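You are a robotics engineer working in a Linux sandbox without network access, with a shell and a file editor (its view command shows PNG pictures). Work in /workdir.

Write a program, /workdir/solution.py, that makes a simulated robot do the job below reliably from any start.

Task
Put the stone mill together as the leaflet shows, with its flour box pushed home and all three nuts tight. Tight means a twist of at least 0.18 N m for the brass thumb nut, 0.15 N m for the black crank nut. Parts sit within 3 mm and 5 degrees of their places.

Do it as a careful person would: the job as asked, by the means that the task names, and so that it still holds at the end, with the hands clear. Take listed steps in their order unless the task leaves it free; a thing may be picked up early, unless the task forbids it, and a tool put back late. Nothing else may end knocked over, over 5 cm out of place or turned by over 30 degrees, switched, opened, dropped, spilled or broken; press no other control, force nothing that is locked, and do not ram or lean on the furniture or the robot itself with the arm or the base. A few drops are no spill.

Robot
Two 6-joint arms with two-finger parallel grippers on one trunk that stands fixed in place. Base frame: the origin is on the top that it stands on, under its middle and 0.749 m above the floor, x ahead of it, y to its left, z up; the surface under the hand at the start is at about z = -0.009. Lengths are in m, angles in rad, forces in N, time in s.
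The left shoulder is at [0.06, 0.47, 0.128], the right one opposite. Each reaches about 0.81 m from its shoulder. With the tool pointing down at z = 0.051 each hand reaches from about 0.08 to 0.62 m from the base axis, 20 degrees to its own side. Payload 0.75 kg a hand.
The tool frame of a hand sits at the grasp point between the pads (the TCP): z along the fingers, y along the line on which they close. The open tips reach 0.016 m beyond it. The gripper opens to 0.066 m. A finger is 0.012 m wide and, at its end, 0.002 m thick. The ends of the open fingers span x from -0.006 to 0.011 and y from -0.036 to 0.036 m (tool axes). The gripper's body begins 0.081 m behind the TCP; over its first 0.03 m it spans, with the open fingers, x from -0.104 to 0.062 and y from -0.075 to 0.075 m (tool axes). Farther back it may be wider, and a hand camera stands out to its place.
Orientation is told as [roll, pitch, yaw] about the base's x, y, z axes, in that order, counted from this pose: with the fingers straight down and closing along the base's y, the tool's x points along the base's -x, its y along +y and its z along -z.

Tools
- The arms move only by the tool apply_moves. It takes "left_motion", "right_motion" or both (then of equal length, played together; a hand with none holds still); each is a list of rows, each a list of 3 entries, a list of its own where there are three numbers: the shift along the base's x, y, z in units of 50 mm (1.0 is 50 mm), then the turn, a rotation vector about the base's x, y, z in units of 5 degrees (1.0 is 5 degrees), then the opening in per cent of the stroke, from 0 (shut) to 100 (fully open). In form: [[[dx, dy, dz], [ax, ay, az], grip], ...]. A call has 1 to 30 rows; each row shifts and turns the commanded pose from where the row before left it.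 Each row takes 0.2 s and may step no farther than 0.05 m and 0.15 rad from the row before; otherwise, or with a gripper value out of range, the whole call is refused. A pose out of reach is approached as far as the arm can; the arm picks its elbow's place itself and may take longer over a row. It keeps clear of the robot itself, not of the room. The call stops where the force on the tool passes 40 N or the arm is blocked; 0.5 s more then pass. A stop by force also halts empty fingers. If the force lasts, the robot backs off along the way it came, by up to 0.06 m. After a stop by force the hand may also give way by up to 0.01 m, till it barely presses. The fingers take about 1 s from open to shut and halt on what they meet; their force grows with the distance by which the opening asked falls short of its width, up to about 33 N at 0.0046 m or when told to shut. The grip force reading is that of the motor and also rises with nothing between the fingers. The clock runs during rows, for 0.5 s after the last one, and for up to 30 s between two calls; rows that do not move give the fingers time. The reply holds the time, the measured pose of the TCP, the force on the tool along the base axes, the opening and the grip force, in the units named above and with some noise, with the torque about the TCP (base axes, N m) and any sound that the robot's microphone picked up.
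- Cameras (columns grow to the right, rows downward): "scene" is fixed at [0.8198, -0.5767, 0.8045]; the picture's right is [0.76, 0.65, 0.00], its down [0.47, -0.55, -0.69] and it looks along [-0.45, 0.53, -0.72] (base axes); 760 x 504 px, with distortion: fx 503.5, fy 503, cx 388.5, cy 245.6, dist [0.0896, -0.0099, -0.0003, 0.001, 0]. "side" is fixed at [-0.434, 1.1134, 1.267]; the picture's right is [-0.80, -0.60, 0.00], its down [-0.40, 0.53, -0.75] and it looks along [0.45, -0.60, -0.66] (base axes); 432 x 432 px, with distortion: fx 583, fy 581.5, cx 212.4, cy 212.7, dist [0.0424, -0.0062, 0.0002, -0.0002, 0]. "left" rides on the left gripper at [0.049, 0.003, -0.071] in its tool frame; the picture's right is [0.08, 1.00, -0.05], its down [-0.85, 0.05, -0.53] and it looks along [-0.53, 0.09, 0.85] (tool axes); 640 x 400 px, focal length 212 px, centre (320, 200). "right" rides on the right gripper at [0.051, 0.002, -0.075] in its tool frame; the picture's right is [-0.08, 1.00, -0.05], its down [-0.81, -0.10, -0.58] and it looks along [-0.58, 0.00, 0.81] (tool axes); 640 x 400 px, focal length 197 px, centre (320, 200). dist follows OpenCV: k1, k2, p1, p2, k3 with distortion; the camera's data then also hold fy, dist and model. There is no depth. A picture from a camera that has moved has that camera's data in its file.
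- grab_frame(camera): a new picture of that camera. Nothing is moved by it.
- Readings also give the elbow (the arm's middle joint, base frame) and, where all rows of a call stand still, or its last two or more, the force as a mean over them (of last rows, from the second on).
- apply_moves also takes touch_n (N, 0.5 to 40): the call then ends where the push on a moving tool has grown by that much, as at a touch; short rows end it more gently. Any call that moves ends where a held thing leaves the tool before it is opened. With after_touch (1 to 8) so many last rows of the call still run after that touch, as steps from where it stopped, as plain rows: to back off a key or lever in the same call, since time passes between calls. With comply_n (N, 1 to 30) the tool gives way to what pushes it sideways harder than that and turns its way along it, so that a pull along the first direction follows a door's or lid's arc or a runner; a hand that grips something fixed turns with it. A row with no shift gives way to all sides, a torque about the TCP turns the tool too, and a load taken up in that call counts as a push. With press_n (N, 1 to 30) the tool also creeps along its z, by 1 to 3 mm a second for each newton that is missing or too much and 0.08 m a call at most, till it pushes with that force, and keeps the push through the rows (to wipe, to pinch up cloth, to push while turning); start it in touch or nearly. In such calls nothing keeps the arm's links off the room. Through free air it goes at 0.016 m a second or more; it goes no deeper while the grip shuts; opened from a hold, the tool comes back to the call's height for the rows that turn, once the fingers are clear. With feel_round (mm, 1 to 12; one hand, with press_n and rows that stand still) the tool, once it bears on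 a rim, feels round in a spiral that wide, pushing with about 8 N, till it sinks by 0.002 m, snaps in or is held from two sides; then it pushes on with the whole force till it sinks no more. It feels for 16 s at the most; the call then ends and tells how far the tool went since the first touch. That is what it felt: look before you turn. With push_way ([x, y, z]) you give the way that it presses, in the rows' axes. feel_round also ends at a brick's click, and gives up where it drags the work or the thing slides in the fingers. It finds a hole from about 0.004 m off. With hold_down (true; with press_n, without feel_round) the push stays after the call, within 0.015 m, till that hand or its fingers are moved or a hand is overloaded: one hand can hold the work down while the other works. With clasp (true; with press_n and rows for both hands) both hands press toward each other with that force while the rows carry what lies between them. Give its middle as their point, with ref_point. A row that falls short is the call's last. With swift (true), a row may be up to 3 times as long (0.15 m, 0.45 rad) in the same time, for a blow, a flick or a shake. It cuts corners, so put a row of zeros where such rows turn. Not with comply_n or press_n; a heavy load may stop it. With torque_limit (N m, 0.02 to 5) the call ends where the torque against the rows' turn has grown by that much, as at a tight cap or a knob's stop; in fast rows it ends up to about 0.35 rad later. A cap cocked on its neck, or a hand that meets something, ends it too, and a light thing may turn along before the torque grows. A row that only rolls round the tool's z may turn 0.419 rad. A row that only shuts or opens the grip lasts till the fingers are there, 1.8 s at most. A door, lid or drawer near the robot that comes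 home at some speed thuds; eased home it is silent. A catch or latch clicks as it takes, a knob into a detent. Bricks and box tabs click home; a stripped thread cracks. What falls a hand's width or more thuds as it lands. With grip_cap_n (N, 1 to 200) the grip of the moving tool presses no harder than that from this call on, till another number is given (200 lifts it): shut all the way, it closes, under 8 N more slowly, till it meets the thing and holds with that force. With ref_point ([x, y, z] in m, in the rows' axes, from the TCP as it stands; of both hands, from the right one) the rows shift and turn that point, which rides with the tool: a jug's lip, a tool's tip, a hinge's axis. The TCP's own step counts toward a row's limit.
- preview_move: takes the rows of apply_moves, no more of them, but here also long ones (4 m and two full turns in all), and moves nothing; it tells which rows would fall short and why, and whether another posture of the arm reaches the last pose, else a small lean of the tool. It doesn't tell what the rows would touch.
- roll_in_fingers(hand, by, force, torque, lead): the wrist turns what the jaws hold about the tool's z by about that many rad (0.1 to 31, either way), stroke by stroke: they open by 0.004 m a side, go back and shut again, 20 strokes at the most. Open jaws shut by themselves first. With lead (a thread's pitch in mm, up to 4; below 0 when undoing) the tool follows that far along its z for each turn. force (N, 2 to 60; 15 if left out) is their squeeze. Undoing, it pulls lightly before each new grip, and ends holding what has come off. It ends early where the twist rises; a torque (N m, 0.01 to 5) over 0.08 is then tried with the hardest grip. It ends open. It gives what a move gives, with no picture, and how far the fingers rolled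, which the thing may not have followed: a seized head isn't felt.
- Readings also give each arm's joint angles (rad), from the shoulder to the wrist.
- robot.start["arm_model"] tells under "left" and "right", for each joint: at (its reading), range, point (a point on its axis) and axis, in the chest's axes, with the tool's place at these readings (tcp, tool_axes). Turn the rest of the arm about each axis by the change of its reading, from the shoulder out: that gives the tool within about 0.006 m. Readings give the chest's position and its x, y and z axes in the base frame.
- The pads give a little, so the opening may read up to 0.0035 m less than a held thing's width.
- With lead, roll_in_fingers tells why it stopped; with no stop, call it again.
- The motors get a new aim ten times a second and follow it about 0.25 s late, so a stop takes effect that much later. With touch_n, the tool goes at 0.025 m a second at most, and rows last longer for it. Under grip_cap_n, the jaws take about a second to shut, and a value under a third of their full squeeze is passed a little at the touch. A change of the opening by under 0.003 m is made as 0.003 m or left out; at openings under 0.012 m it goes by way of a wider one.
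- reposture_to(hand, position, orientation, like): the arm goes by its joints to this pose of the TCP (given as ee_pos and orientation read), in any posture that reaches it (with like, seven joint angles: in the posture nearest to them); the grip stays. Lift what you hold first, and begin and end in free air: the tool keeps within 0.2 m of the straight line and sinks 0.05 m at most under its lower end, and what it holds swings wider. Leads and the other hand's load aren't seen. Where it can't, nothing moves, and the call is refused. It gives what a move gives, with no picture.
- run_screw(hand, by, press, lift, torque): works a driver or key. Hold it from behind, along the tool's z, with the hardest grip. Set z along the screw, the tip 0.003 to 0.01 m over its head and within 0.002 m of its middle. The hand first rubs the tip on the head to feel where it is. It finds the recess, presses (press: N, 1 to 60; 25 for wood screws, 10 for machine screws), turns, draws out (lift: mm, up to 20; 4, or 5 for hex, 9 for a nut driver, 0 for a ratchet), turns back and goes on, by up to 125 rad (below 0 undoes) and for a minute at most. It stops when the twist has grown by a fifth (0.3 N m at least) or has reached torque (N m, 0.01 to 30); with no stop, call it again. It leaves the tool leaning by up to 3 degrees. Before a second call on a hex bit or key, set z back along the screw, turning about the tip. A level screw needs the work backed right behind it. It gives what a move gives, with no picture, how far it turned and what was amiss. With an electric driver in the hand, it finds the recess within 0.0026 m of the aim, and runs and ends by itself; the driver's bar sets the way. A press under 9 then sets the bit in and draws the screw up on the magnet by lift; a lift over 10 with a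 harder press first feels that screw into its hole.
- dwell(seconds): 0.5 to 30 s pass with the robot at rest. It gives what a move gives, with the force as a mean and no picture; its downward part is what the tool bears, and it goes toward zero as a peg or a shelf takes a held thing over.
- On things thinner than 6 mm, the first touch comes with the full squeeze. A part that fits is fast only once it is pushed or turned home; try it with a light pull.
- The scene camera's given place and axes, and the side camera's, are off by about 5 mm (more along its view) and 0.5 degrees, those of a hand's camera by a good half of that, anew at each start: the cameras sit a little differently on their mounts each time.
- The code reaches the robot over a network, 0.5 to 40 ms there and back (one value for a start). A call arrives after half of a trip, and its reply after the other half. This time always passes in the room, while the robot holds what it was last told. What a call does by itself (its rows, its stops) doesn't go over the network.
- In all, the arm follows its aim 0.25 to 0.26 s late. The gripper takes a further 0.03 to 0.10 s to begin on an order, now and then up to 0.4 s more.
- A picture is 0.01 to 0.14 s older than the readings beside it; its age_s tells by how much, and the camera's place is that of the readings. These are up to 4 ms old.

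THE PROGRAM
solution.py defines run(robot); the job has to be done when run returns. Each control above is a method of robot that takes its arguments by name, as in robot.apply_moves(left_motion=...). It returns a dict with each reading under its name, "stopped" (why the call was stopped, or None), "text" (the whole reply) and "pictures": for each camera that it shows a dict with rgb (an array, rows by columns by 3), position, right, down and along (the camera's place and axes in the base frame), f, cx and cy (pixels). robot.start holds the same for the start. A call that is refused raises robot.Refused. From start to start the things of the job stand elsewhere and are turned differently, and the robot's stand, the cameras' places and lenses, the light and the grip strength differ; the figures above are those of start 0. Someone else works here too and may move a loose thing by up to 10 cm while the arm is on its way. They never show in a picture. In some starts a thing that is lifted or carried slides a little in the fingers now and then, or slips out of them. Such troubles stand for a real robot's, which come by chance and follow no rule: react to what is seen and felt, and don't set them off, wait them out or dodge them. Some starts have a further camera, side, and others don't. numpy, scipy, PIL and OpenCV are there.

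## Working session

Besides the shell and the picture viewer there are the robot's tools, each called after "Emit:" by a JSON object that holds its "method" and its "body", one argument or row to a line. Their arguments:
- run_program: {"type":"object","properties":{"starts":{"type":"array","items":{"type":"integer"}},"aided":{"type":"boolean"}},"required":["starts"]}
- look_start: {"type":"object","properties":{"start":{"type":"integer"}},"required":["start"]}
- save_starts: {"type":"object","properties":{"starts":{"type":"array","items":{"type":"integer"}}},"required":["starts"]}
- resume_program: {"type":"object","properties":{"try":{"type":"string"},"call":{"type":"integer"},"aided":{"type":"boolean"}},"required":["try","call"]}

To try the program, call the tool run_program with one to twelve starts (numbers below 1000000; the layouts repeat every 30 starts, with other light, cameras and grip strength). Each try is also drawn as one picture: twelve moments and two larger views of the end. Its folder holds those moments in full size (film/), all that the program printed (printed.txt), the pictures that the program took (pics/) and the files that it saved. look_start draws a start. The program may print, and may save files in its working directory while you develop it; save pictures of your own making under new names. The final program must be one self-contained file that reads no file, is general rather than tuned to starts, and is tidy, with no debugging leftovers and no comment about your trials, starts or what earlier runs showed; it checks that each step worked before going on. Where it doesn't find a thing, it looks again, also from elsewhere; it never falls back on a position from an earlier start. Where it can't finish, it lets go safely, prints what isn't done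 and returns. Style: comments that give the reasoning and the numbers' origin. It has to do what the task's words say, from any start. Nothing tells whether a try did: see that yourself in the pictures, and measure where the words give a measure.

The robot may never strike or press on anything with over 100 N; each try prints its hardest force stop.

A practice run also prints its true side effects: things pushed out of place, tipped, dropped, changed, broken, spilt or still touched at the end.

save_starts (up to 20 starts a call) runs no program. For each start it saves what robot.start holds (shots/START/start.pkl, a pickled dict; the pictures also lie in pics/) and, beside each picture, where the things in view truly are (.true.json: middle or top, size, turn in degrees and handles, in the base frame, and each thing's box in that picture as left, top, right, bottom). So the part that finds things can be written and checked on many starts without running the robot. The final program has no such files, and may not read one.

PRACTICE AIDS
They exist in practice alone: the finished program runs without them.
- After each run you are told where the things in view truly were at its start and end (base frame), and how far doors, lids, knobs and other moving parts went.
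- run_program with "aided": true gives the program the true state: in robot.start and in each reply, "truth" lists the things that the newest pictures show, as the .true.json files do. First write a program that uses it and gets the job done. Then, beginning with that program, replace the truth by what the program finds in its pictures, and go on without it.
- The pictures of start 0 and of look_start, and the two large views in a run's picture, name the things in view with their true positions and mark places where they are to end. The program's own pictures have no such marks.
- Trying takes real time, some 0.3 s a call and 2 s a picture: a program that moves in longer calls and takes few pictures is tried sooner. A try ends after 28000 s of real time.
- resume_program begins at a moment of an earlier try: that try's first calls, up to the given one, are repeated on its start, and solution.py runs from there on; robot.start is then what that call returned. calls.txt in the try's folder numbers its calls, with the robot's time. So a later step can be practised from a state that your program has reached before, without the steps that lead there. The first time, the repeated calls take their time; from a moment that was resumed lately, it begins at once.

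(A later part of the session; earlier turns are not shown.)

```bash
cd /workdir && cat src/m_job.py; cat dev/build.sh; ls src; head -40 solution.py
```

```text
# ======================================================================================
# The job
# ======================================================================================

class Job(Screwer):
    def __init__(self, robot):
        super().__init__(robot)
        self.lost = None     # after the first look round: the parts that have to be looked for
        self.carried = None  # the plan for the part that is on the way to its seat

    def get_bearings(self):
        """Find the leaflet's stand and the base, calibrate, then find the loose parts."""
        views, self.unseen = [], TALLEST
        for arm in self.arms:
            for swing in (1.0, 1.8, 0.2):  # folded up like this, the arms pass over everything
                self.travel(arm, PARKED + np.eye(6)[0] * swing * arm.mirror)
                views.append(self.look(arm))
            self.park(arm)
        fixed = self.fixed_views()
        self.loose = self.fit_leaflet(views + fixed, self.leaflet_places(views + fixed), (12, 8, 6))
        for base in self.find_base(fixed)[:2] or self.find_base(views)[:2]:
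            if views := self.calibrate(base):
                break
        else:
            raise Stuck("the mill's base is nowhere to be seen")
        rough = [leaflet.pose for leaflet in self.loose] or self.leaflet_places(views)
        self.loose = self.fit_leaflet(views, rough, (10, 6, 4, 2)) or self.loose
        names = ["block"] + [seat.name for seat in SEATS if seat.name != "spindle"]
        missing = self.take_stock(names, views)
        if "block" in missing:
            missing.append("spindle")
        else:
            self.loose.append(self.spindle_in_block())
        self.lost = [laid_down(name, self.scale) for name in missing]

    def spindle_in_block(self):
        pose = self.named("block").pose @ shift(z=4 * self.scale * MM)
        return Body("spindle", SHAPES["spindle"], pose, self.scale)

    def goals(self, name):
        """The poses to which the next part of that name is carried, and the way it comes by."""
        seat = next(seat for seat in self.todo if seat.name == name)
        if name == "box":
            return self.box_pose(BOX_OUT)[None], -0.075 * self.mill[0].pose[:3, 0]
        rise = (self.top_gate(seat) - seat.place[2]) * self.scale * MM + HOVER
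        goals = alike(name, self.in_mill(seat.place, seat.yaw))
        if name in ("runner", "crank") and seat is self.todo[0]:
            # They go on as the spindle's square stands; near the diagonal, either way will do.
            goals = np.array([self.over_seat(seat, goal @ turn(2, bias), seat.place[2])
                              for goal in goals for bias in (-15 * DEG, 15 * DEG)])
        return goals, rise * UP

    def movable(self):
        """The loose parts that can be set down elsewhere; the spindle doesn't stand by itself."""
        return [part for part in self.loose
                if part.name in HOLDS and (part.name != "spindle" or toppled(part))]

    def shift_aside(self, part, dearest=np.inf, shy_of=()):
        """Move a part to a free and handy place, if there is a plan that costs less than that."""
        plan = self.plan_by_table(part, *self.goals(part.name), shy_of)
        if plan.cost < dearest:
            self.take(part, plan)
            self.set_down(plan.arm, plan.goal)
        return plan.cost < dearest

    def make_room(self, part):
        """No hand gets at the part: shift a close neighbour, or else drag the part itself."""
        for other in sorted(self.movable(), key=lambda other: gap_to([other], part)):
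            if (other is not part and gap_to([other], part) < 0.07
                    and self.shift_aside(other, shy_of=[part])):
                return
        plan = self.plan_drag(part)
        if plan.arm is None:
            raise Stuck(f"no hand can get at the {part.name}")
        self.drag(part, plan)

    def in_the_way(self, part):
        """Whether a part lies in the box's lane, or where the growing mill would shut it in."""
        if gap_to([self.lane()], part) < 0 or gap_to(self.mill, part) > 0.08:
            return gap_to([self.lane()], part) < 0
        earlier = itertools.takewhile(lambda seat: seat.name != part.name, SEATS)
        built = [Body(seat.name, SHAPES[seat.name], self.in_mill(seat.place, seat.yaw), self.scale)
                 for seat in earlier]
        holds, widths, extra = grasps(part)
        now, later = (min(np.min(extra + self.effort(arm, part.pose @ holds, widths + TAKE_SPARE,
                                                     self.lift_way(part), [part], others))
                          for arm in self.arms) for others in ([], built))
        return later > now + 2

    def fetch(self, name):
        """Take up a part in a hold that suits its seat, by way of the table if need be."""
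        self.carried, unmeasured = None, name in ("runner", "bridge", "crank")
        for _ in range(7):
            plan, part = min(((self.plan(part, *self.goals(name)), part) for part in self.loose
                              if part.name == name), key=lambda found: found[0].cost)
            if unmeasured:
                self.measure_spindle(plan.arm)
                unmeasured = False
            elif plan.cost > 5 and part in self.movable() and self.shift_aside(part, plan.cost - 0.5):
                continue
            elif plan.arm is None:
                self.make_room(part)
            else:
                self.carried = plan
                return self.take(part, plan)
        raise Stuck(f"no hand can bring the {name} to its seat")

    def put_box_in(self):
        if not self.entered(self.named("box")):
            for part in self.movable():
                if part.name != "box" and self.in_the_way(part):
                    self.shift_aside(part)
            self.fetch("box")
            self.slide_in(self.carried.arm)
        self.push_home(self.named("box"))

    def bring_over(self, seat):
        """Carry the held part over its seat. If it has turned in the fingers, the arm needs
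        another way to hold it there."""
        def turned():
            return norm(step_between(inverse(plan.grasp), arm.held.pose)[3:]) > 8 * DEG

        plan, arm = self.carried, self.carried.arm
        goals, way = self.goals(seat.name)
        for _ in range(3):
            if turned():
                plan.grasp = inverse(arm.held.pose)
                costs = self.effort(arm, goals @ plan.grasp, plan.width + DROP_SPARE, way, [])
                plan.goal = goals[costs.argmin()]
                if not np.isfinite(costs.min()):
                    self.carried = None
                    raise Trouble(f"the {seat.name} has turned too far in the fingers")
            above = shift(z=HOVER) @ self.over_seat(seat, plan.goal, self.top_gate(seat))
            self.travel(arm, arm.solve(above @ inverse(arm.held.pose)))
            self.check_mill([self.sight(arm)], [arm.held.at(arm.pose @ arm.held.pose)])
            if not turned():
                break

    def put_in(self, seat):
        part = next((part for part in self.loose if self.by_seat(part, seat)), None)
        if part is None:
            if not any(arm.held for arm in self.arms):
                self.fetch(seat.name)
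            self.bring_over(seat)
            part = self.put_on(self.carried.arm, seat, self.carried.goal)
        self.see_home(part, seat)

    def look_for(self, part, seat):
        """Find a lost part: by its seat if it was over that, the spindle in its block, else
        on the table."""
        last = part.middle * [1, 1, 0]
        if (self.entered(part) and self.seen_in_base(part) if part.name == "box"
                else self.by_seat(part, seat) and self.seen_by_seat(part, seat)):
            return self.loose.append(part)
        if part.name == "spindle":
            part, arm = self.spindle_in_block(), self.nearest(self.named("block").middle)
            self.loose.append(part)  # for the arm to keep clear of
            try:
                views = self.look_at(arm, part.middle, 1)
            finally:
                self.loose.remove(part)
            if self.spot(part, views, 0.015):
                return self.loose.append(part)
        self.track_down(part.name, last)

    def miss(self, part):
        """Note that a part isn't where it was; the spindle may have gone with its block."""
        for body in [self.named("block")] * (part.name == "spindle" and part in self.loose) + [part]:
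            self.lost.append(body)
            if body in self.loose:
                self.loose.remove(body)
                self.mirages.append(body.middle)

    def recover(self, seat):
        """Get back to knowing where everything is, and to empty hands but for the spindle."""
        for arm in self.arms:
            if arm.held and not (arm.held.name == seat.name == "spindle" and self.carried):
                self.put_away(arm)
        while self.lost:
            self.unseen = TALLEST if self.lost[0].name == "block" else 0.03
            self.look_for(self.lost[0], seat)
            self.lost.pop(0)
        self.unseen = 0.0

    def put_away(self, arm):
        """Set a held part down at the handiest free place, the spindle in its block. If the hold
        doesn't allow that, it is lowered to the table as it hangs."""
        part = arm.held.at(arm.pose @ arm.held.pose)
        hanging = laid_down(part.name, part.scale, make_pose(part.pose[:3, :3], np.zeros(3)))
        choices = [self.free_places(part, model) for model in ways_to_set_down(part) + [hanging]]
        for places in [[self.spindle_in_block().pose]] * (part.name == "spindle") + choices:
            places = np.reshape([alike(part.name, place) for place in places], (-1, 4, 4))
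            tools = places @ inverse(arm.held.pose)
            costs = self.strain(arm, tools, 0.05 * UP) + 5 * norm(tools[:, :3, 3] - arm.pose[:3, 3])
            few = np.argsort(costs)[:300]
            costs = self.effort(arm, tools[few], arm.opening + DROP_SPARE, 0.05 * UP, [])
            if np.isfinite(costs).any():
                return self.set_down(arm, places[few[costs.argmin()]])
        raise Stuck(f"there is no place for the {part.name}")

    def do_step(self, seat):
        if self.lost is None:
            self.get_bearings()
        self.recover(seat)
        if seat.name == "box":
            self.put_box_in()
        elif seat not in self.seated:
            self.put_in(seat)
        if seat.screwed:
            self.tighten_in_turn(seat)
        elif seat.name == "crank":
            self.bring_crank_round()

    def withdraw(self):
        for arm in sorted(self.arms, key=lambda arm: -arm.pose[2, 3]):
            with contextlib.suppress(Trouble, Stuck):
                if arm.held:
                    self.put_away(arm)
                self.park(arm)

    def work(self):
        failures = collections.Counter()
        try:
            while self.todo:
                seat = self.todo[0]
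                try:
                    self.do_step(seat)
                    self.todo.remove(seat)
                    self.shunned = []
                except Trouble as trouble:
                    print(f"At the {seat.name}: {trouble}.")
                    if isinstance(trouble, Moved):
                        self.miss(trouble.part)
                    failures[seat] += 1
                    if failures[seat] > 2:  # the same way again would only fail again
                        self.shunned += [(arm, arm.joints) for arm in self.arms]
                    if failures[seat] == 12:
                        raise Stuck(f"the {seat.name} has failed twelve times") from trouble
            print("The mill is put together.")
        except (Stuck, self.robot.Refused) as reason:
            left = ", ".join(seat.name for seat in self.todo)
            print(f"Stopped, since {reason}. Not done: {left}.")
        self.withdraw()


def run(robot):
    Job(robot).work()
#!/bin/bash
# build.sh [dev file]: without argument the final program
cd /workdir
if [ -z "$1" ]; then cat src/*.py > solution.py; else cat src/*.py dev/hooks.py "$@" > solution.py; fi
python -c "import solution"
a_geometry.py
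b_parts.py
c_vision.py
d_arm.py
e_bench.py
f_mill.py
g_survey.py
h_plans.py
i_hands.py
j_fit.py
k_box.py
l_nuts.py
m_job.py
import collections
import contextlib
import functools
import itertools

import cv2
import numpy as np
from scipy import ndimage
from scipy.optimize import least_squares, linear_sum_assignment
from scipy.sparse.csgraph import dijkstra
from scipy.spatial.transform import Rotation

MM = 0.001
DEG = np.pi / 180
UP = np.array([0.0, 0.0, 1.0])


# ======================================================================================
# Poses (4 x 4 matrices) and solids
# ======================================================================================

def make_pose(axes, origin):
    """This and the next four also work on stacks of poses."""
    pose = np.zeros(np.broadcast_shapes(np.shape(axes)[:-2], np.shape(origin)[:-1]) + (4, 4))
    pose[..., :3, :3], pose[..., :3, 3], pose[..., 3, 3] = axes, origin, 1
    return pose


def shift(x=0.0, y=0.0, z=0.0):
    return make_pose(np.eye(3), np.stack(np.broadcast_arrays(x, y, z), -1))


def turn(axis, angle):
    """Rotation about the x (0), y (1) or z (2) axis."""
    i, j = (axis + 1) % 3, (axis + 2) % 3
    pose = np.tile(np.eye(4), np.shape(angle) + (1, 1))
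    pose[..., i, i] = pose[..., j, j] = np.cos(angle)
    pose[..., j, i], pose[..., i, j] = np.sin(angle), -np.sin(angle)
    return pose
```

```bash
cd /workdir && for n in 288 282 284 290 274; do echo "== $n"; grep "STOP\|PRINT\|STATE\|SOUND" runs/032_start$n/out.log | cut -c1-230 | grep -v "torque" ; done | head -150
```

```text
== 288
[148 395s] STATE bearings cpu 154 ['307628']
[254 585s]    STOP apply_moves stopped in row 2 (left hand): the force on the tool passed its limit at 40 N (the readings are from after the stop); the commanded pose is now the measured one
[258 590s]    STOP apply_moves stopped in row 8 (left hand): the force on the tool passed its limit at 40 N (the readings are from after the stop); the commanded pose is now the measured one
[262 596s]    STOP apply_moves stopped in row 3 (left hand): the force on the tool passed its limit at 40 N (the readings are from after the stop); the commanded pose is now the measured one
[266 601s]    STOP apply_moves stopped in row 2 (left hand): the force on the tool passed its limit at 40 N (the readings are from after the stop); the commanded pose is now the measured one
[269 604s]    STOP apply_moves stopped in row 3 (left hand): the force on the tool passed its limit at 40 N (the readings are from after the stop); the commanded pose is now the measured one
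[272 608s]    STOP apply_moves stopped in row 3 (left hand): the force on the tool passed its limit at 40 N (the readings are from after the stop); the commanded pose is now the measured one
[321 681s] STATE before bush cpu 188 ['307628']
[373 763s] STATE before bed cpu 199 ['342296']
[380 778s] PRINT At the bed: the bed isn't where it was.
[380 778s] STATE before bed cpu 203 ['342296']
[397 808s] PRINT At the bed: the bed lies otherwise than planned.
[397 808s] STATE before bed cpu 214 ['342296']
[444 890s] STATE before spindle cpu 231 ['342296']
[451 904s] PRINT At the spindle: the spindle lies otherwise than planned.
[451 904s] STATE before spindle cpu 233 ['342296']
[500 982s] PRINT At the spindle: the spindle isn't where it was.
[500 982s] STATE before spindle cpu 240 ['342296']
[603 1208s] STATE before runner cpu 316 ['473912']
[617 1234s] PRINT At the runner: the runner lies otherwise than planned.
[617 1234s] STATE before runner cpu 322 ['473912']
[691 1368s] STATE before casing cpu 341 ['473912']
[729 1431s] STATE before hopper cpu 346 ['473912']
[745 1455s]    STOP apply_moves stopped in row 4 (left hand): the held thing left the tool; the commanded pose is now the measured one
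[746 1456s] PRINT At the hopper: the hopper slipped out of the fingers.
[746 1456s] STATE before hopper cpu 349 ['473912']
[817 1596s] STATE before pillar cpu 384 ['473912']
[848 1644s] STATE before pillar cpu 388 ['473912']
[853 1655s] PRINT At the pillar: the left arm was stopped on its way.
[853 1655s] STATE before pillar cpu 389 ['473912']
[857 1660s] PRINT At the pillar: the left arm was stopped on its way.
[857 1660s] STATE before pillar cpu 389 ['473912']
[861 1666s] PRINT At the pillar: the left arm was stopped on its way.
[861 1666s] STATE before pillar cpu 390 ['473912']
[865 1671s] PRINT At the pillar: the left arm was stopped on its way.
[865 1671s] STATE before pillar cpu 391 ['473912']
[869 1678s] PRINT At the pillar: the left arm was stopped on its way.
[869 1678s] STATE before pillar cpu 392 ['473912']
[873 1686s] PRINT At the pillar: the left arm was stopped on its way.
[873 1686s] STATE before pillar cpu 394 ['473912']
[877 1693s] PRINT At the pillar: the left arm was stopped on its way.
[877 1693s] STATE before pillar cpu 396 ['473912']
[962 1800s] STATE before bridge cpu 403 ['473912']
[1018 1912s] STATE before thumb nut cpu 412 ['473912']
[1152 2185s] STATE before thumb nut cpu 423 ['473912']
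[1290 2453s] STATE before crank cpu 435 ['473912']
[1361 2570s] STATE before crank nut cpu 452 ['473912']
[1553 2924s] PRINT The mill is put together.
== 282
[145 392s] STATE bearings cpu 165 ['308436']
[254 579s]    STOP apply_moves stopped in row 5 (right hand): the force on the tool passed its limit at 40 N (the readings are from after the stop); the commanded pose is now the measured one
[258 584s]    STOP apply_moves stopped in row 3 (right hand): the force on the tool passed its limit at 40 N (the readings are from after the stop); the commanded pose is now the measured one
[261 588s]    STOP apply_moves stopped in row 5 (right hand): the force on the tool passed its limit at 40 N (the readings are from after the stop); the commanded pose is now the measured one
[279 612s]    STOP apply_moves stopped in row 3 (right hand): the force on the tool passed its limit at 40 N (the readings are from after the stop); the commanded pose is now the measured one
[284 619s]    STOP apply_moves stopped in row 3 (right hand): the force on the tool passed its limit at 40 N (the readings are from after the stop); the commanded pose is now the measured one
[287 623s]    STOP apply_moves stopped in row 5 (right hand): the force on the tool passed its limit at 40 N (the readings are from after the stop); the commanded pose is now the measured one
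[290 626s]    STOP apply_moves stopped in row 4 (right hand): the force on the tool passed its limit at 40 N (the readings are from after the stop); the commanded pose is now the measured one
[294 631s]    STOP apply_moves stopped in row 3 (right hand): the force on the tool passed its limit at 40 N (the readings are from after the stop); the commanded pose is now the measured one
[311 652s]    STOP apply_moves stopped in row 5 (right hand): the force on the tool passed its limit at 40 N (the readings are from after the stop); the commanded pose is now the measured one
[314 655s]    STOP apply_moves stopped in row 4 (right hand): the force on the tool passed its limit at 40 N (the readings are from after the stop); the commanded pose is now the measured one
[317 659s]    STOP apply_moves stopped in row 5 (right hand): the force on the tool passed its limit at 40 N (the readings are from after the stop); the commanded pose is now the measured one
[321 665s]    STOP apply_moves stopped in row 2 (right hand): the force on the tool passed its limit at 40 N (the readings are from after the stop); the commanded pose is now the measured one
[327 672s] PRINT At the box: the box doesn't go in.
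[327 672s] STATE before box cpu 192 ['308436']
[413 818s] STATE before bush cpu 209 ['308436']
[466 910s] STATE before bed cpu 225 ['341300']
[472 922s] PRINT At the bed: the bed lies otherwise than planned.
[472 922s] STATE before bed cpu 227 ['341300']
[499 965s] STATE before spindle cpu 235 ['341300']
[508 984s] PRINT At the spindle: the spindle lies otherwise than planned.
[508 984s] STATE before spindle cpu 237 ['341300']
[540 1027s] STATE before runner cpu 241 ['341300']
[554 1062s] PRINT At the runner: the runner lies otherwise than planned.
[554 1062s] STATE before runner cpu 249 ['341300']
[631 1208s] STATE before casing cpu 269 ['341300']
[707 1348s] STATE before hopper cpu 286 ['341300']
[734 1395s] STATE before pillar cpu 296 ['341300']
[767 1450s] STATE before pillar cpu 301 ['341300']
[801 1507s] STATE before bridge cpu 305 ['341300']
[871 1637s] STATE before thumb nut cpu 317 ['341300']
[983 1867s] STATE before thumb nut cpu 326 ['341300']
[1108 2117s] STATE before crank cpu 337 ['341300']
[1148 2188s] STATE before crank nut cpu 348 ['341300']
[1328 2549s] PRINT The mill is put together.
== 284
[148 380s] STATE bearings cpu 152 ['307356']
[255 578s] STATE before bush cpu 185 ['312984']
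[330 722s] STATE before bed cpu 202 ['369528']
[335 734s] PRINT At the bed: the bed isn't where it was.
[335 734s] STATE before bed cpu 205 ['369528']
[352 762s] PRINT At the bed: the bed lies otherwise than planned.
[352 762s] STATE before bed cpu 212 ['369528']
[396 842s] STATE before spindle cpu 231 ['369528']
[402 855s] PRINT At the spindle: the spindle lies otherwise than planned.
[402 855s] STATE before spindle cpu 233 ['369528']
[430 898s] STATE before runner cpu 238 ['369528']
[447 935s] PRINT At the runner: the runner lies otherwise than planned.
[447 935s] STATE before runner cpu 247 ['369528']
[492 1020s] STATE before casing cpu 261 ['369528']
[529 1088s] STATE before hopper cpu 270 ['369528']
[557 1136s] STATE before pillar cpu 279 ['369528']
[598 1204s] STATE before pillar cpu 287 ['369528']
[634 1267s] STATE before bridge cpu 291 ['369528']
[656 1319s]    STOP apply_moves stopped in row 1 (right hand): the force on the tool passed its limit at 50 N (the readings are from after the stop); the commanded pose is now the measured one
[658 1321s]    STOP apply_moves stopped in row 2 (right hand): the force on the tool passed its limit at 40 N (the readings are from after the stop); the commanded pose is now the measured one
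[660 1323s]    STOP apply_moves stopped in row 1 (right hand): the force on the tool passed its limit at 40 N (the readings are from after the stop); the commanded pose is now the measured one
[664 1329s] PRINT At the bridge: the bridge had to be dragged into reach.
[664 1329s] STATE before bridge cpu 308 ['369528']
[724 1439s] STATE before thumb nut cpu 323 ['369528']
[931 1825s] STATE before thumb nut cpu 333 ['369528']
[1087 2166s] STATE before crank cpu 351 ['369528']
[1130 2235s] STATE before crank nut cpu 363 ['369528']
[1359 2620s] PRINT The mill is put together.
== 290
[151 418s] STATE bearings cpu 162 ['322856']
[238 598s]    STOP apply_moves stopped in row 4 (left hand): the force on the tool passed its limit at 40 N (the readings are from after the stop); the commanded pose is now the measured one
[273 654s]    STOP apply_moves stopped in row 7 (right hand): the force on the tool passed its limit at 40 N (the readings are from after the stop); the commanded pose is now the measured one
[276 658s]    STOP apply_moves stopped in row 5 (right hand): the force on the tool passed its limit at 40 N (the readings are from after the stop); the commanded pose is now the measured one
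[280 663s]    STOP apply_moves stopped in row 4 (right hand): the force on the tool passed its limit at 40 N (the readings are from after the stop); the commanded pose is now the measured one
[318 718s]    STOP apply_moves stopped in row 4 (right hand): the force on the tool passed its limit at 40 N (the readings are from after the stop); the commanded pose is now the measured one
[334 742s] STATE before bush cpu 198 ['325552']
[386 834s] STATE before bed cpu 216 ['334920']
[391 845s] PRINT At the bed: the bed lies otherwise than planned.
[391 845s] STATE before bed cpu 220 ['334920']
[418 892s] STATE before spindle cpu 231 ['334920']
[424 906s] PRINT At the spindle: the spindle lies otherwise than planned.
[424 906s] STATE before spindle cpu 236 ['435972']
[452 950s] STATE before runner cpu 244 ['465452']
[507 1064s] STATE before casing cpu 266 ['465452']
[548 1146s] STATE before hopper cpu 276 ['465452']
[575 1201s] STATE before pillar cpu 295 ['465452']
[606 1250s] STATE before pillar cpu 302 ['465452']
[651 1327s] STATE before bridge cpu 311 ['465452']
[695 1420s] STATE before thumb nut cpu 323 ['465452']
[810 1666s] STATE before thumb nut cpu 332 ['465452']
[970 1984s] STATE before crank cpu 345 ['465452']
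[1006 2048s] STATE before crank nut cpu 356 ['465452']
[1421 2624s] PRINT The mill is put together.
== 274
[155 408s] STATE bearings cpu 160 ['326880']
[226 544s] STATE before bush cpu 180 ['326880']
[265 613s] STATE before bed cpu 191 ['330816']
[316 708s] STATE before spindle cpu 208 ['330816']
[323 722s] PRINT At the spindle: the spindle lies otherwise than planned.
[323 722s] STATE before spindle cpu 210 ['330816']
[357 768s] STATE before runner cpu 216 ['330816']
[371 801s] PRINT At the runner: the runner lies otherwise than planned.
[371 801s] STATE before runner cpu 224 ['330816']
[449 964s] STATE before casing cpu 251 ['330816']
```

```bash
cd /workdir && cat dev/hooks.py | head -150; ls runs/032_start288 runs/032_start288/film
```

```text
# ---------------------------------------------------------------- dev only
import pickle, sys, time, traceback
np.set_printoptions(precision=2, suppress=True, linewidth=220)
class Tap:
    def __init__(s, robot, n=0):
        s.t0 = time.time(); s.r = robot; s.start = robot.start; s.Refused = robot.Refused; s.n = n; s.t = 0; s.truth = {}; s.last = []
        s.f = open('out.log', 'w'); s.views = []; s.moves = []; s.take(robot.start); s.texts = open('texts.log', 'w')
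    def take(s, r):
        s.t = r.get('t', s.t)
        if r.get('truth') and r.get('pictures'):
            s.last = r['truth']
            for t in r['truth']:
                s.truth[(t['name'], tuple(t['centre']))] = t
    def __getattr__(s, k):
        def call(**kw):
            s.n += 1
            if time.time() - s.t0 > LIMIT: raise RuntimeError('out of real time')
            try: r = getattr(s.r, k)(**kw)
            except s.Refused as e: log('   REFUSED', k, e); raise
            s.take(r)
            L = [l for l in r.get('text', '').split('\n') if l and not l.startswith(('left_', 'right_', 'chest', 't:', 'left joints', 'right joints'))]
            if k != 'grab_frame': print(s.n, k, {a: (len(b) if a.endswith('motion') else b) for a, b in kw.items()}, L, file=s.texts)
            if r.get('stopped'): log('   STOP', k, r['stopped'])
            for l in L:
                if 'out of reach' in l: log('   REACH', l[-90:])
                if 'sound' in l.lower() or 'heard' in l.lower(): log('   SOUND', l)
            return r
        return call
TAP = None; DRY = False; LIMIT = 1e9
def log(*a):
    if TAP is None: print(*a)
    else: print('[%d %.0fs]' % (TAP.n, TAP.t), *a, file=TAP.f, flush=True)
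def wrap_method(cls, name):
    def deco(fn):
        old = getattr(cls, name)
        setattr(cls, name, lambda self, *a, **k: fn(old, self, *a, **k))
    return deco
def brief(b): return None if b is None else (b.name, b.pose.copy(), b.scale)
@wrap_method(Bench, 'look')
def _(old, self, arm):
    v = old(self, arm); v.n = TAP.n
    TAP.views.append(dict(n=TAP.n, side=arm.side, pose=v.pose.copy(), tool=arm.pose, told=arm.told, told_pose=arm.told_pose, opening=arm.opening, mount=arm.mount, other=(self.other(arm).joints, self.other(arm).opening),
                          mill=[brief(b) for b in self.mill], loose=[brief(b) for b in self.loose], held={a.side: brief(a.held) for a in self.arms}, truth=TAP.last, scale=self.scale))
    return v
@wrap_method(Arm, 'follow')
def _(old, self, path, *a, **k):
    q0, l0 = self.joints, self.lead.copy()
    r = old(self, path, *a, **k)
    TAP.moves.append(dict(n=TAP.n, side=self.side, q0=q0, l0=l0, path=np.array(path), q1=self.joints, l1=self.lead.copy(), k=k, ok=r, held=self.held and self.held.name, F=self.reply[self.side + '_wrist_force'], T=self.reply[self.side + '_ft_torque'], w=self.opening, g=self.reply[self.side + '_finger_force']))
    return r
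def dev_run(robot, fn, n=0):
    global TAP
    TAP = Tap(robot, n); t = time.process_time()
    try: fn(TAP)
    except Exception:
        log(traceback.format_exc()); print('CRASH', traceback.format_exc()[-300:])
    log('cpu', time.process_time() - t)
    pickle.dump((TAP.views, TAP.moves), open('log.pkl', 'wb')); TAP.texts.close()
def overlay(view,bodies,others=(),k=3,crop=None,rot=True,pad=12,size=None):
    P=[view.project(view.edges(b,[*others,*[o for o in bodies if o is not b]])[0]) for b in bodies]
    if crop=='auto':
        A=np.vstack(P)
        if len(A)==0: A=np.array([[0,0],view.size])
        c=(A.min(0)+A.max(0))/2;h=min((A.max(0)-A.min(0)).max()/2+pad,199)
        c=np.clip(c,h,view.size-h);crop=(int(c[0]-h),int(c[1]-h),int(c[0]-h)+int(2*h),int(c[1]-h)+int(2*h))
    if crop is None: crop=(0,0,*view.size)
    im=view.picture['rgb'].astype(np.float32)[crop[1]:crop[3],crop[0]:crop[2]]
    if size: k=size/max(im.shape[:2])
    im=cv2.resize(im,None,fx=k,fy=k,interpolation=cv2.INTER_CUBIC).clip(0,255)
    im=(255*(im/255)**0.8).astype(np.uint8)
    for i,p in enumerate(P):
        for u in (p-crop[:2]+0.5)*k-0.5: cv2.circle(im,(int(round(u[0]*8)),int(round(u[1]*8))),6,[(0,255,0),(255,0,255),(0,255,255),(255,255,0)][i%4],-1,cv2.LINE_AA,3)
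    return np.ascontiguousarray(im[::-1,::-1]) if rot and view.size[0]==640 else im
TN={'flour box':'box','brass bush':'bush','grey bed stone':'bed','steel spindle':'spindle','beige runner stone':'runner','stone casing':'casing','wooden hopper':'hopper','black pillar':'pillar','green bridge':'bridge','orange crank':'crank','brass thumb nut':'thumb nut','black crank nut':'crank nut','spindle block':'block'}
def true_bodies(T,sc):
    out=[]
    for t in T:
        P=shift(*t['centre'][:2],t['foot_top_z'][0])@turn(2,t['yaw']*DEG)
        if t['name']=='leaflet': out.append(Body('leaflet',LEAFLET,P,t['size'][0]/.420))
        elif t['name'] in TN:
            n=TN[t['name']];S=SHAPES[n]
            if n in('casing','bridge','box','bed'):P=P@turn(2,np.pi/2)
            out.append(Body(n,S,P@shift(*(-S.middle[:2]*sc*MM)),sc))
    return out

import os
from PIL import Image
def note(view, bodies, tag='', others=()):
    if TAP is None or DRY: return
    os.makedirs('ov', exist_ok=True)
    Image.fromarray(overlay(view, bodies, others, crop='auto', size=480, pad=25)).save('ov/%04d%s.jpg' % (getattr(view, 'n', TAP.n), tag), quality=90)
def mm(step): return np.r_[step[:3] * 1000, step[3:] / DEG].round(1)
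def true_now(name): return [(t['centre'], t['yaw'], t['tilt'], t['foot_top_z']) for t in TAP.last if TN.get(t['name']) == name]
class Pk(pickle.Pickler):
    def persistent_id(s, o):
        if o is TAP: return 'tap'
        if isinstance(o, Seat): return SEATS.index(o)
        if isinstance(o, type) and globals().get(o.__name__) is o: return o.__name__
        if isinstance(o, Shape):
            for k, v in {**globals(), **SHAPES}.items():
                if v is o: return k
class Up(pickle.Unpickler):
    def persistent_load(s, k): return TAP if k == 'tap' else SEATS[k] if isinstance(k, int) else {**globals(), **SHAPES}[k]
def save_state(J, tag):
    if DRY: return
    with open('state_%d.pkl' % TAP.n, 'wb') as f: Pk(f).dump(J.__dict__)
    pickle.dump((TAP.views, TAP.moves), open('log.pkl', 'wb'))
def load_state(cls, path):
    J = cls.__new__(cls); J.__dict__.update(Up(open(path, 'rb')).load()); TAP.n = int(path.split('_')[-1][:-4])
    for a in J.arms: a.read(TAP.start)
    TAP.start = pickle.load(open('/workdir/shots/%d/start.pkl' % (int(path.split('start')[1].split('/')[0]) % 30), 'rb'))
    return J
def in_mill(J, P): return np.r_[J.mill[0].to_shape(P[:3, 3]), step_between(np.eye(4), inverse(J.mill[0].pose @ turn(2, heading(inverse(J.mill[0].pose) @ P))) @ P)[3:5] / DEG, heading(inverse(J.mill[0].pose) @ P) / DEG].round(1)
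def true_in_mill(J, name):
    return [(J.mill[0].to_shape(np.r_[c[:2], z[0]]).round(1).tolist(), round(y - heading(J.mill[0].pose) / DEG), t) for c, y, t, z in true_now(name) if norm(c[:2] - J.mill[0].pose[:2, 3]) < .12]
def after(cls, name, before=None):
    """log after a method, whatever way it ends; a fault in the logging must not end the run"""
    def deco(fn):
        old = getattr(cls, name)
        def new(self, *a, **k):
            r = b = None
            try: b = before and before(self, *a, **k)
            except Exception: log('HOOK', name, traceback.format_exc()[-200:])
            try: r = old(self, *a, **k); return r
            finally:
                try: fn(self, r, b, *a, **k)
                except Exception: log('HOOK', name, traceback.format_exc()[-200:])
        setattr(cls, name, new)
    return deco
_print = print
def print(*a, **k):
    _print(*a, **k)
    if not k and TAP: log('PRINT', *a)
def tilt_of(g): return round(lean(g @ turn(0, np.pi)) / DEG * np.sign(g[2, 0]))
@after(Hands, 'spot', lambda s, p, *a: p.pose)
def _(s, f, P, part, views, reach):
    if not QUIET: log('  spot', part.name, f and 'sup %.2f n %d' % (f.support, f.count), mm(step_between(P, part.pose)), 'z %.1f' % ((part.pose[2, 3] - s.table) * 1000), '' if f else true_now(part.name)); note(views[-1], [part], 'spot')
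@after(Hands, 'check_hold', lambda s, arm, v: arm.held.pose)
def _(s, f, P, arm, view):
    log('  hold', 'sup %.2f n %d' % (f.support, f.count), mm(step_between(P, arm.held.pose)), 'w %.1f' % (arm.opening * 1000))
    note(view, [arm.held.at(view.pose @ inverse(arm.mount) @ arm.held.pose)] + (s.mill if norm(arm.pose[:2, 3] - s.mill[0].pose[:2, 3]) < (.22 if arm.held.name == 'box' else .1) else []), 'hold')
QUIET = []
@after(MillFinder, 'anchor', lambda s, v, *a: v.pose @ shift(z=.09))
def _(s, c, P, *a): QUIET or log('  anchor', None if c is None else mm(step_between(P, c @ P)))
@after(MillFinder, 'calibrate', lambda s, b: QUIET.append(1))
def _(s, V, _, b): QUIET.pop(); log('MILL', b.pose[:3, 3] * 1000, 'yaw %.1f scale %.4f' % (heading(b.pose) / DEG, b.scale), V and len(V), [round(t['size'][2] / .1484, 3) for t in TAP.truth.values() if 'steel' in t['name']], [round(t['yaw'] + 90) for t in TAP.truth.values() if t['name'] == 'leaflet'])
@after(Hands, 'tell_way_up', lambda s, *a: QUIET.append(1))
runs/032_start288:
calls.txt
film
film.png
log.pkl
out.log
ov
pics
printed.txt
solution.py
state_1018.pkl
state_1152.pkl
state_1290.pkl
state_1361.pkl
state_148.pkl
state_321.pkl
state_373.pkl
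state_380.pkl
state_397.pkl
state_444.pkl
state_451.pkl
state_500.pkl
state_603.pkl
state_617.pkl
state_691.pkl
state_729.pkl
state_746.pkl
state_817.pkl
state_848.pkl
state_853.pkl
state_857.pkl
state_861.pkl
state_865.pkl
state_869.pkl
state_873.pkl
state_877.pkl
state_962.pkl
texts.log

runs/032_start288/film:
00_0s.png
01_72s.png
02_138s.png
03_261s.png
04_453s.png
05_695s.png
06_966s.png
07_1280s.png
08_1577s.png
09_1944s.png
10_2392s.png
11_2933s.png
```

```bash
cd /workdir && awk '{n=$1; gsub(/\[/,"",n); if (n+0>=840 && n+0<=900) print}' runs/032_start288/out.log | cut -c1-260; awk '$1>=848 && $1<=885' runs/032_start288/texts.log | cut -c1-420; cat dev/mv.py
```

```text
[840 1633s]     to [  0. 147.] err [-0.6  0.5 -1.4  0.2  0.2 -0.2] F [ 14. -12.   4.] 
[841 1634s]     to [  0.  133.6] err [ 0.1  0.4 -0.4  0.  -0.3 -0.5] F [ 8. -8.  5.] 
[842 1636s]     to [  0.  121.2] err [ 0.   0.2 -2.7  0.2  0.1 -0.1] F [ 1. -1.  4.] 
[843 1638s]     to [  0.  112.5] err [-0.5 -0.1 -0.1 -0.  -0.  -0. ] F [ 4. -4.  6.] 
[844 1641s]     to [ -0.  108.4] err [-0.3 -0.9  1.2 -0.3  0.2 -0. ] F [-2.  1.  7.] 
[845 1641s]   anchor [ 0.1 -0.1  0.   0.1  0.3 -0.1]
[845 1641s]   hold sup 0.00 n 0 [0. 0. 0. 0. 0. 0.] w 18.1
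[845 1641s]  EASE pillar True 9 [ -0.5 -56.9 109.6  -0.6   0.1 -60.1] [([-1.5, -54.5, 110.7], -13, 0)]
[848 1644s]   anchor [-0.  -0.1 -0.2 -0.1  0.2 -0.1]
[848 1644s]  SEEN pillar 1 0.73 [ -0.5 -55.8 110.7  -0.6  -1.  -60.1] [([-1.5, -54.5, 110.7], -13, 0)]
[848 1644s] STATE before pillar cpu 388 ['473912']
[848 1644s] ===== pillar
[848 1644s] REACH pillar left cost 3.0 tilt 20 w 20 [ 39.   347.    -6.32] -> [397.37 189.03 100.86]
[853 1655s]    REACH e arm can: row 5 (row 5: the arm would meet the robot's body; short by 0.01 m and 0.0 rad)
[853 1655s] PRINT At the pillar: the left arm was stopped on its way.
[853 1655s] STATE before pillar cpu 389 ['473912']
[853 1655s] ===== pillar
[853 1655s] REACH pillar left cost 3.6 tilt 10 w 20 [ 39.   347.    -6.32] -> [397.37 189.03 100.86]
[857 1660s]    REACH  arm can: row 4 (row 4: the arm would meet the robot's body; short by 0.004 m and 0.0 rad)
[857 1660s] PRINT At the pillar: the left arm was stopped on its way.
[857 1660s] STATE before pillar cpu 389 ['473912']
[857 1660s] ===== pillar
[857 1660s] REACH pillar left cost 4.4 tilt 10 w 20 [ 39.   347.    -6.32] -> [397.37 189.03 100.86]
[861 1666s]    REACH  arm can: row 4 (row 4: the arm would meet the robot's body; short by 0.005 m and 0.0 rad)
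[861 1666s] PRINT At the pillar: the left arm was stopped on its way.
[861 1666s] STATE before pillar cpu 390 ['473912']
[861 1666s] ===== pillar
[861 1666s] REACH pillar left cost 4.8 tilt 40 w 20 [ 39.   347.    -6.32] -> [397.37 189.03 100.86]
[865 1671s]    REACH  arm can: row 4 (row 4: the arm would meet the robot's body; short by 0.004 m and 0.0 rad)
[865 1671s] PRINT At the pillar: the left arm was stopped on its way.
[865 1671s] STATE before pillar cpu 391 ['473912']
[865 1671s] ===== pillar
[865 1671s] REACH pillar left cost 4.7 tilt 10 w 20 [ 39.   347.    -6.32] -> [225.   420.    -6.32]
[869 1678s]    REACH  arm can: row 4 (row 4: the arm would meet the robot's body; short by 0.004 m and 0.0 rad)
[869 1678s] PRINT At the pillar: the left arm was stopped on its way.
[869 1678s] STATE before pillar cpu 392 ['473912']
[869 1678s] ===== pillar
[869 1678s] REACH pillar left cost 5.2 tilt 40 w 20 [ 39.   347.    -6.32] -> [225.   420.    -6.32]
[873 1686s]    REACH  arm can: row 5 (row 5: the arm would meet the robot's body; short by 0.005 m and 0.0 rad)
[873 1686s] PRINT At the pillar: the left arm was stopped on its way.
[873 1686s] STATE before pillar cpu 394 ['473912']
[873 1686s] ===== pillar
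[873 1686s] REACH pillar left cost 5.5 tilt 10 w 20 [ 39.   347.    -6.32] -> [260.   420.    -6.32]
[877 1693s]    REACH  arm can: row 4 (row 4: the arm would meet the robot's body; short by 0.004 m and 0.0 rad)
[877 1693s] PRINT At the pillar: the left arm was stopped on its way.
[877 1693s] STATE before pillar cpu 396 ['473912']
[877 1693s] ===== pillar
[877 1693s] REACH pillar left cost 5.9 tilt 50 w 20 [ 39.   347.    -6.32] -> [260.   420.    -6.32]
[882 1701s]   spot pillar sup 0.78 n 91 [-1.2  0.5  1.3 -0.   0.   0.1] z 1.3 
[883 1702s]    REACH rm can: row 1 (row 1: the arm would meet the robot's body; short by 0.009 m and 0.017 rad)
[885 1703s]    REACH rm can: row 1 (row 1: the arm would meet the robot's body; short by 0.007 m and 0.017 rad)
[887 1705s]    REACH  arm can: row 2 (row 2: the arm would meet the robot's body; short by 0.007 m and 0.0 rad)
[889 1706s]    REACH rm can: row 1 (row 1: the arm would meet the robot's body; short by 0.006 m and 0.017 rad)
[891 1708s]    REACH rm can: row 1 (row 1: the arm would meet the robot's body; short by 0.005 m and 0.017 rad)
[891 1708s]   settle 9 [-0.1 -2.8 11.3 -1.8  0.5 -0.1]
[892 1708s]   spot pillar sup 0.79 n 98 [-0.1 -0.4  0.8 -0.   0.   0.8] z 2.1 
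[894 1709s]    REACH rm can: row 1 (row 1: the arm would meet the robot's body; short by 0.004 m and 0.017 rad)
[896 1711s]    REACH rm can: row 1 (row 1: the arm would meet the robot's body; short by 0.004 m and 0.017 rad)
[900 1714s]   settle 8 [-1.3 -0.4 -1.  -0.3  0.2  0.1]
849 apply_moves {'left_motion': 4} ['stops so far: 6, the hardest at 40 N']
850 apply_moves {'left_motion': 2} ['stops so far: 6, the hardest at 40 N']
851 apply_moves {'left_motion': 26} ['stops so far: 6, the hardest at 40 N']
852 reposture_to {'hand': 'left', 'position': [np.float64(0.030209122857959333), np.float64(0.3355242645565814), np.float64(0.12255300103839403)], 'orientation': [np.float64(-0.027412071281859518), np.float64(0.3510152534106168), np.float64(-1.7861976194234899)], 'like': [1.765, -0.414, 0.0, 2.393, 0.023, 1.522, -0.024]} ['stops so far: 6, the hardest at 40 N']
853 apply_moves {'left_motion': 5} ["left hand out of reach, approached as far as the arm can: row 5 (row 5: the arm would meet the robot's body; short by 0.01 m and 0.0 rad)", 'stops so far: 6, the hardest at 40 N']
854 reposture_to {'hand': 'left', 'position': [np.float64(0.032712637800146396), np.float64(0.3414825990446626), np.float64(0.0960386988807736)], 'orientation': [np.float64(-0.030515367346666267), np.float64(0.34436804482991157), np.float64(-1.7798749355135088)], 'like': [1.751, -0.401, 0.0, 2.482, 0.019, 1.421, -0.031]} ['stops so far: 6, the hardest at 40 N']
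855 apply_moves {'left_motion': 7} ['stops so far: 6, the hardest at 40 N']
856 reposture_to {'hand': 'left', 'position': [np.float64(0.031568664578819336), np.float64(0.34185106442889956), np.float64(0.12345531322948539)], 'orientation': [np.float64(-0.03835643950989187), np.float64(0.17186603909811393), np.float64(-1.7850645296353074)], 'like': [1.749, -0.588, 0.0, 2.471, 0.031, 1.45, -0.04]} ['stops so far: 6, the hardest at 40 N']
857 apply_moves {'left_motion': 5} ["left hand out of reach, approached as far as the arm can: row 4 (row 4: the arm would meet the robot's body; short by 0.004 m and 0.0 rad)", 'stops so far: 6, the hardest at 40 N']
858 reposture_to {'hand': 'left', 'position': [np.float64(0.033844524387716415), np.float64(0.34400174187187427), np.float64(0.09966901664590139)], 'orientation': [np.float64(-0.03689532977268151), np.float64(0.162374344778754), np.float64(-1.7846994431828183)], 'like': [1.733, -0.578, 0.0, 2.555, 0.028, 1.344, -0.059]} ['stops so far: 6, the hardest at 40 N']
859 apply_moves {'left_motion': 7} ['stops so far: 6, the hardest at 40 N']
860 reposture_to {'hand': 'left', 'position': [np.float64(0.031948008615152665), np.float64(0.34181463260760414), np.float64(0.12203393986669403)], 'orientation': [np.float64(-0.03270898360190744), np.float64(0.18263285650378913), np.float64(-1.7842130357031785)], 'like': [1.751, -0.595, 0.0, 2.47, 0.026, 1.449, -0.037]} ['stops so far: 6, the hardest at 40 N']
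861 apply_moves {'left_motion': 5} ["left hand out of reach, approached as far as the arm can: row 4 (row 4: the arm would meet the robot's body; short by 0.005 m and 0.0 rad)", 'stops so far: 6, the hardest at 40 N']
862 reposture_to {'hand': 'left', 'position': [np.float64(0.03348129606406813), np.float64(0.3445593935046757), np.float64(0.10108719587394319)], 'orientation': [np.float64(-0.03319175403718022), np.float64(0.16978949376740715), np.float64(-1.7835663815487202)], 'like': [1.74, -0.578, 0.0, 2.548, 0.026, 1.356, -0.049]} ['stops so far: 6, the hardest at 40 N']
863 apply_moves {'left_motion': 10} ['stops so far: 6, the hardest at 40 N']
864 reposture_to {'hand': 'left', 'position': [np.float64(0.027291203694849234), np.float64(0.32053633012801314), np.float64(0.10751113847800459)], 'orientation': [np.float64(-0.019160372808840087), np.float64(0.6955189839153135), np.float64(-1.7842930540452757)], 'like': [1.77, -0.087, 0.0, 2.276, 0.012, 1.649, -0.009]} ['stops so far: 6, the hardest at 40 N']
865 apply_moves {'left_motion': 4} ["left hand out of reach, approached as far as the arm can: row 4 (row 4: the arm would meet the robot's body; short by 0.004 m and 0.0 rad)", 'stops so far: 6, the hardest at 40 N']
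866 reposture_to {'hand': 'left', 'position': [np.float64(0.03070065381706592), np.float64(0.339250303330935), np.float64(0.08617198885610097)], 'orientation': [np.float64(-0.02461821826473365), np.float64(0.6920289604762608), np.float64(-1.7822342311436072)], 'like': [1.77, -0.082, 0.0, 2.367, 0.014, 1.566, -0.01]} ['stops so far: 6, the hardest at 40 N']
867 apply_moves {'left_motion': 10} ['stops so far: 6, the hardest at 40 N']
868 reposture_to {'hand': 'left', 'position': [np.float64(0.031782456627286126), np.float64(0.34178979642821206), np.float64(0.12385167055394827)], 'orientation': [np.float64(-0.03768812889294226), np.float64(0.16828526537618194), np.float64(-1.7846123377891026)], 'like': [1.744, -0.588, 0.0, 2.473, 0.031, 1.447, -0.047]} ['stops so far: 6, the hardest at 40 N']
869 apply_moves {'left_motion': 5} ["left hand out of reach, approached as far as the arm can: row 4 (row 4: the arm would meet the robot's body; short by 0.004 m and 0.0 rad)", 'stops so far: 6, the hardest at 40 N']
870 reposture_to {'hand': 'left', 'position': [np.float64(0.03299229766167226), np.float64(0.343930709457101), np.float64(0.09964871398217026)], 'orientation': [np.float64(-0.03216187885309152), np.float64(0.17396126473260076), np.float64(-1.77870678644355)], 'like': [1.742, -0.569, 0.0, 2.55, 0.026, 1.349, -0.042]} ['stops so far: 6, the hardest at 40 N']
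871 apply_moves {'left_motion': 10} ['stops so far: 6, the hardest at 40 N']
872 reposture_to {'hand': 'left', 'position': [np.float64(0.03449386666166003), np.float64(0.3120704804844071), np.float64(0.11553295761543853)], 'orientation': [np.float64(-0.027165795360455713), np.float64(0.7030229734580815), np.float64(-1.523395022164129)], 'like': [1.618, -0.082, 0.0, 2.244, 0.087, 1.684, 0.077]} ['stops so far: 6, the hardest at 40 N']
873 apply_moves {'left_motion': 5} ["left hand out of reach, approached as far as the arm can: row 5 (row 5: the arm would meet the robot's body; short by 0.005 m and 0.0 rad)", 'stops so far: 6, the hardest at 40 N']
874 reposture_to {'hand': 'left', 'position': [np.float64(0.03449395516724464), np.float64(0.3371052451606046), np.float64(0.08823180082924592)], 'orientation': [np.float64(-0.024636336936232572), np.float64(0.6837366396949291), np.float64(-1.516909351363407)], 'like': [1.627, -0.096, 0.0, 2.37, 0.091, 1.566, 0.084]} ['stops so far: 6, the hardest at 40 N']
875 apply_moves {'left_motion': 10} ['stops so far: 6, the hardest at 40 N']
876 reposture_to {'hand': 'left', 'position': [np.float64(0.03472079358554585), np.float64(0.34072339632239207), np.float64(0.12462828058495823)], 'orientation': [np.float64(-0.03345664720599595), np.float64(0.17168287999819487), np.float64(-1.522425447096106)], 'like': [1.672, -0.593, 0.0, 2.47, 0.061, 1.449, 0.136]} ['stops so far: 6, the hardest at 40 N']
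877 apply_moves {'left_motion': 5} ["left hand out of reach, approached as far as the arm can: row 4 (row 4: the arm would meet the robot's body; short by 0.004 m and 0.0 rad)", 'stops so far: 6, the hardest at 40 N']
878 reposture_to {'hand': 'left', 'position': [np.float64(0.03477061652468504), np.float64(0.34347626402462994), np.float64(0.09970680590021991)], 'orientation': [np.float64(-0.034677083571995504), np.float64(0.1786156125967735), np.float64(-1.5152353257866547)], 'like': [1.674, -0.574, 0.0, 2.553, 0.061, 1.347, 0.141]} ['stops so far: 6, the hardest at 40 N']
879 apply_moves {'left_motion': 12} ['stops so far: 6, the hardest at 40 N']
880 reposture_to {'hand': 'left', 'position': [np.float64(0.026147969692498385), np.float64(0.31600810994277695), np.float64(0.10189711962604048)], 'orientation': [np.float64(-0.021881771275693573), np.float64(0.8749045882706574), np.float64(-1.7921108882811216)], 'like': [1.773, 0.079, 0.0, 2.206, 0.009, 1.738, -0.005]} ['stops so far: 6, the hardest at 40 N']
881 apply_moves {'left_motion': 4} ['stops so far: 6, the hardest at 40 N']
883 apply_moves {'left_motion': 3} ["left hand out of reach, approached as far as the arm can: row 1 (row 1: the arm would meet the robot's body; short by 0.009 m and 0.017 rad)", 'stops so far: 6, the hardest at 40 N']
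884 reposture_to {'hand': 'left', 'position': [np.float64(0.03131037659281818), np.float64(0.33973532122835554), np.float64(0.08397163303781802)], 'orientation': [np.float64(-0.017618620956574294), np.float64(0.8592048802615175), np.float64(-1.7795196463027771)], 'like': [1.772, 0.056, 0.0, 2.314, 0.01, 1.651, -0.003]} ['stops so far: 6, the hardest at 40 N']
885 apply_moves {'left_motion': 3} ["left hand out of reach, approached as far as the arm can: row 1 (row 1: the arm would meet the robot's body; short by 0.007 m and 0.017 rad)", 'stops so far: 6, the hardest at 40 N']
from lib import *
r='runs/'+sys.argv[1];V,M=pickle.load(open(r+'/log.pkl','rb'))
for m in M:
    if int(sys.argv[2])<=m['n']<=int(sys.argv[3]):
        e=step_between(chain(m['path'][-1])[2],chain(m['q1'])[2]) if len(m['path']) else np.zeros(6)
        print(m['n'],m['side'][0],len(m['path']),m['q1'],'z %.1f'%(chain(m['q1'])[2][2,3]*1000),'err',(e[:3]*1000).round(1),'lead',(m['l1']*1000).round(),'F',np.round(m['F']),m['held'],m['ok'])
```

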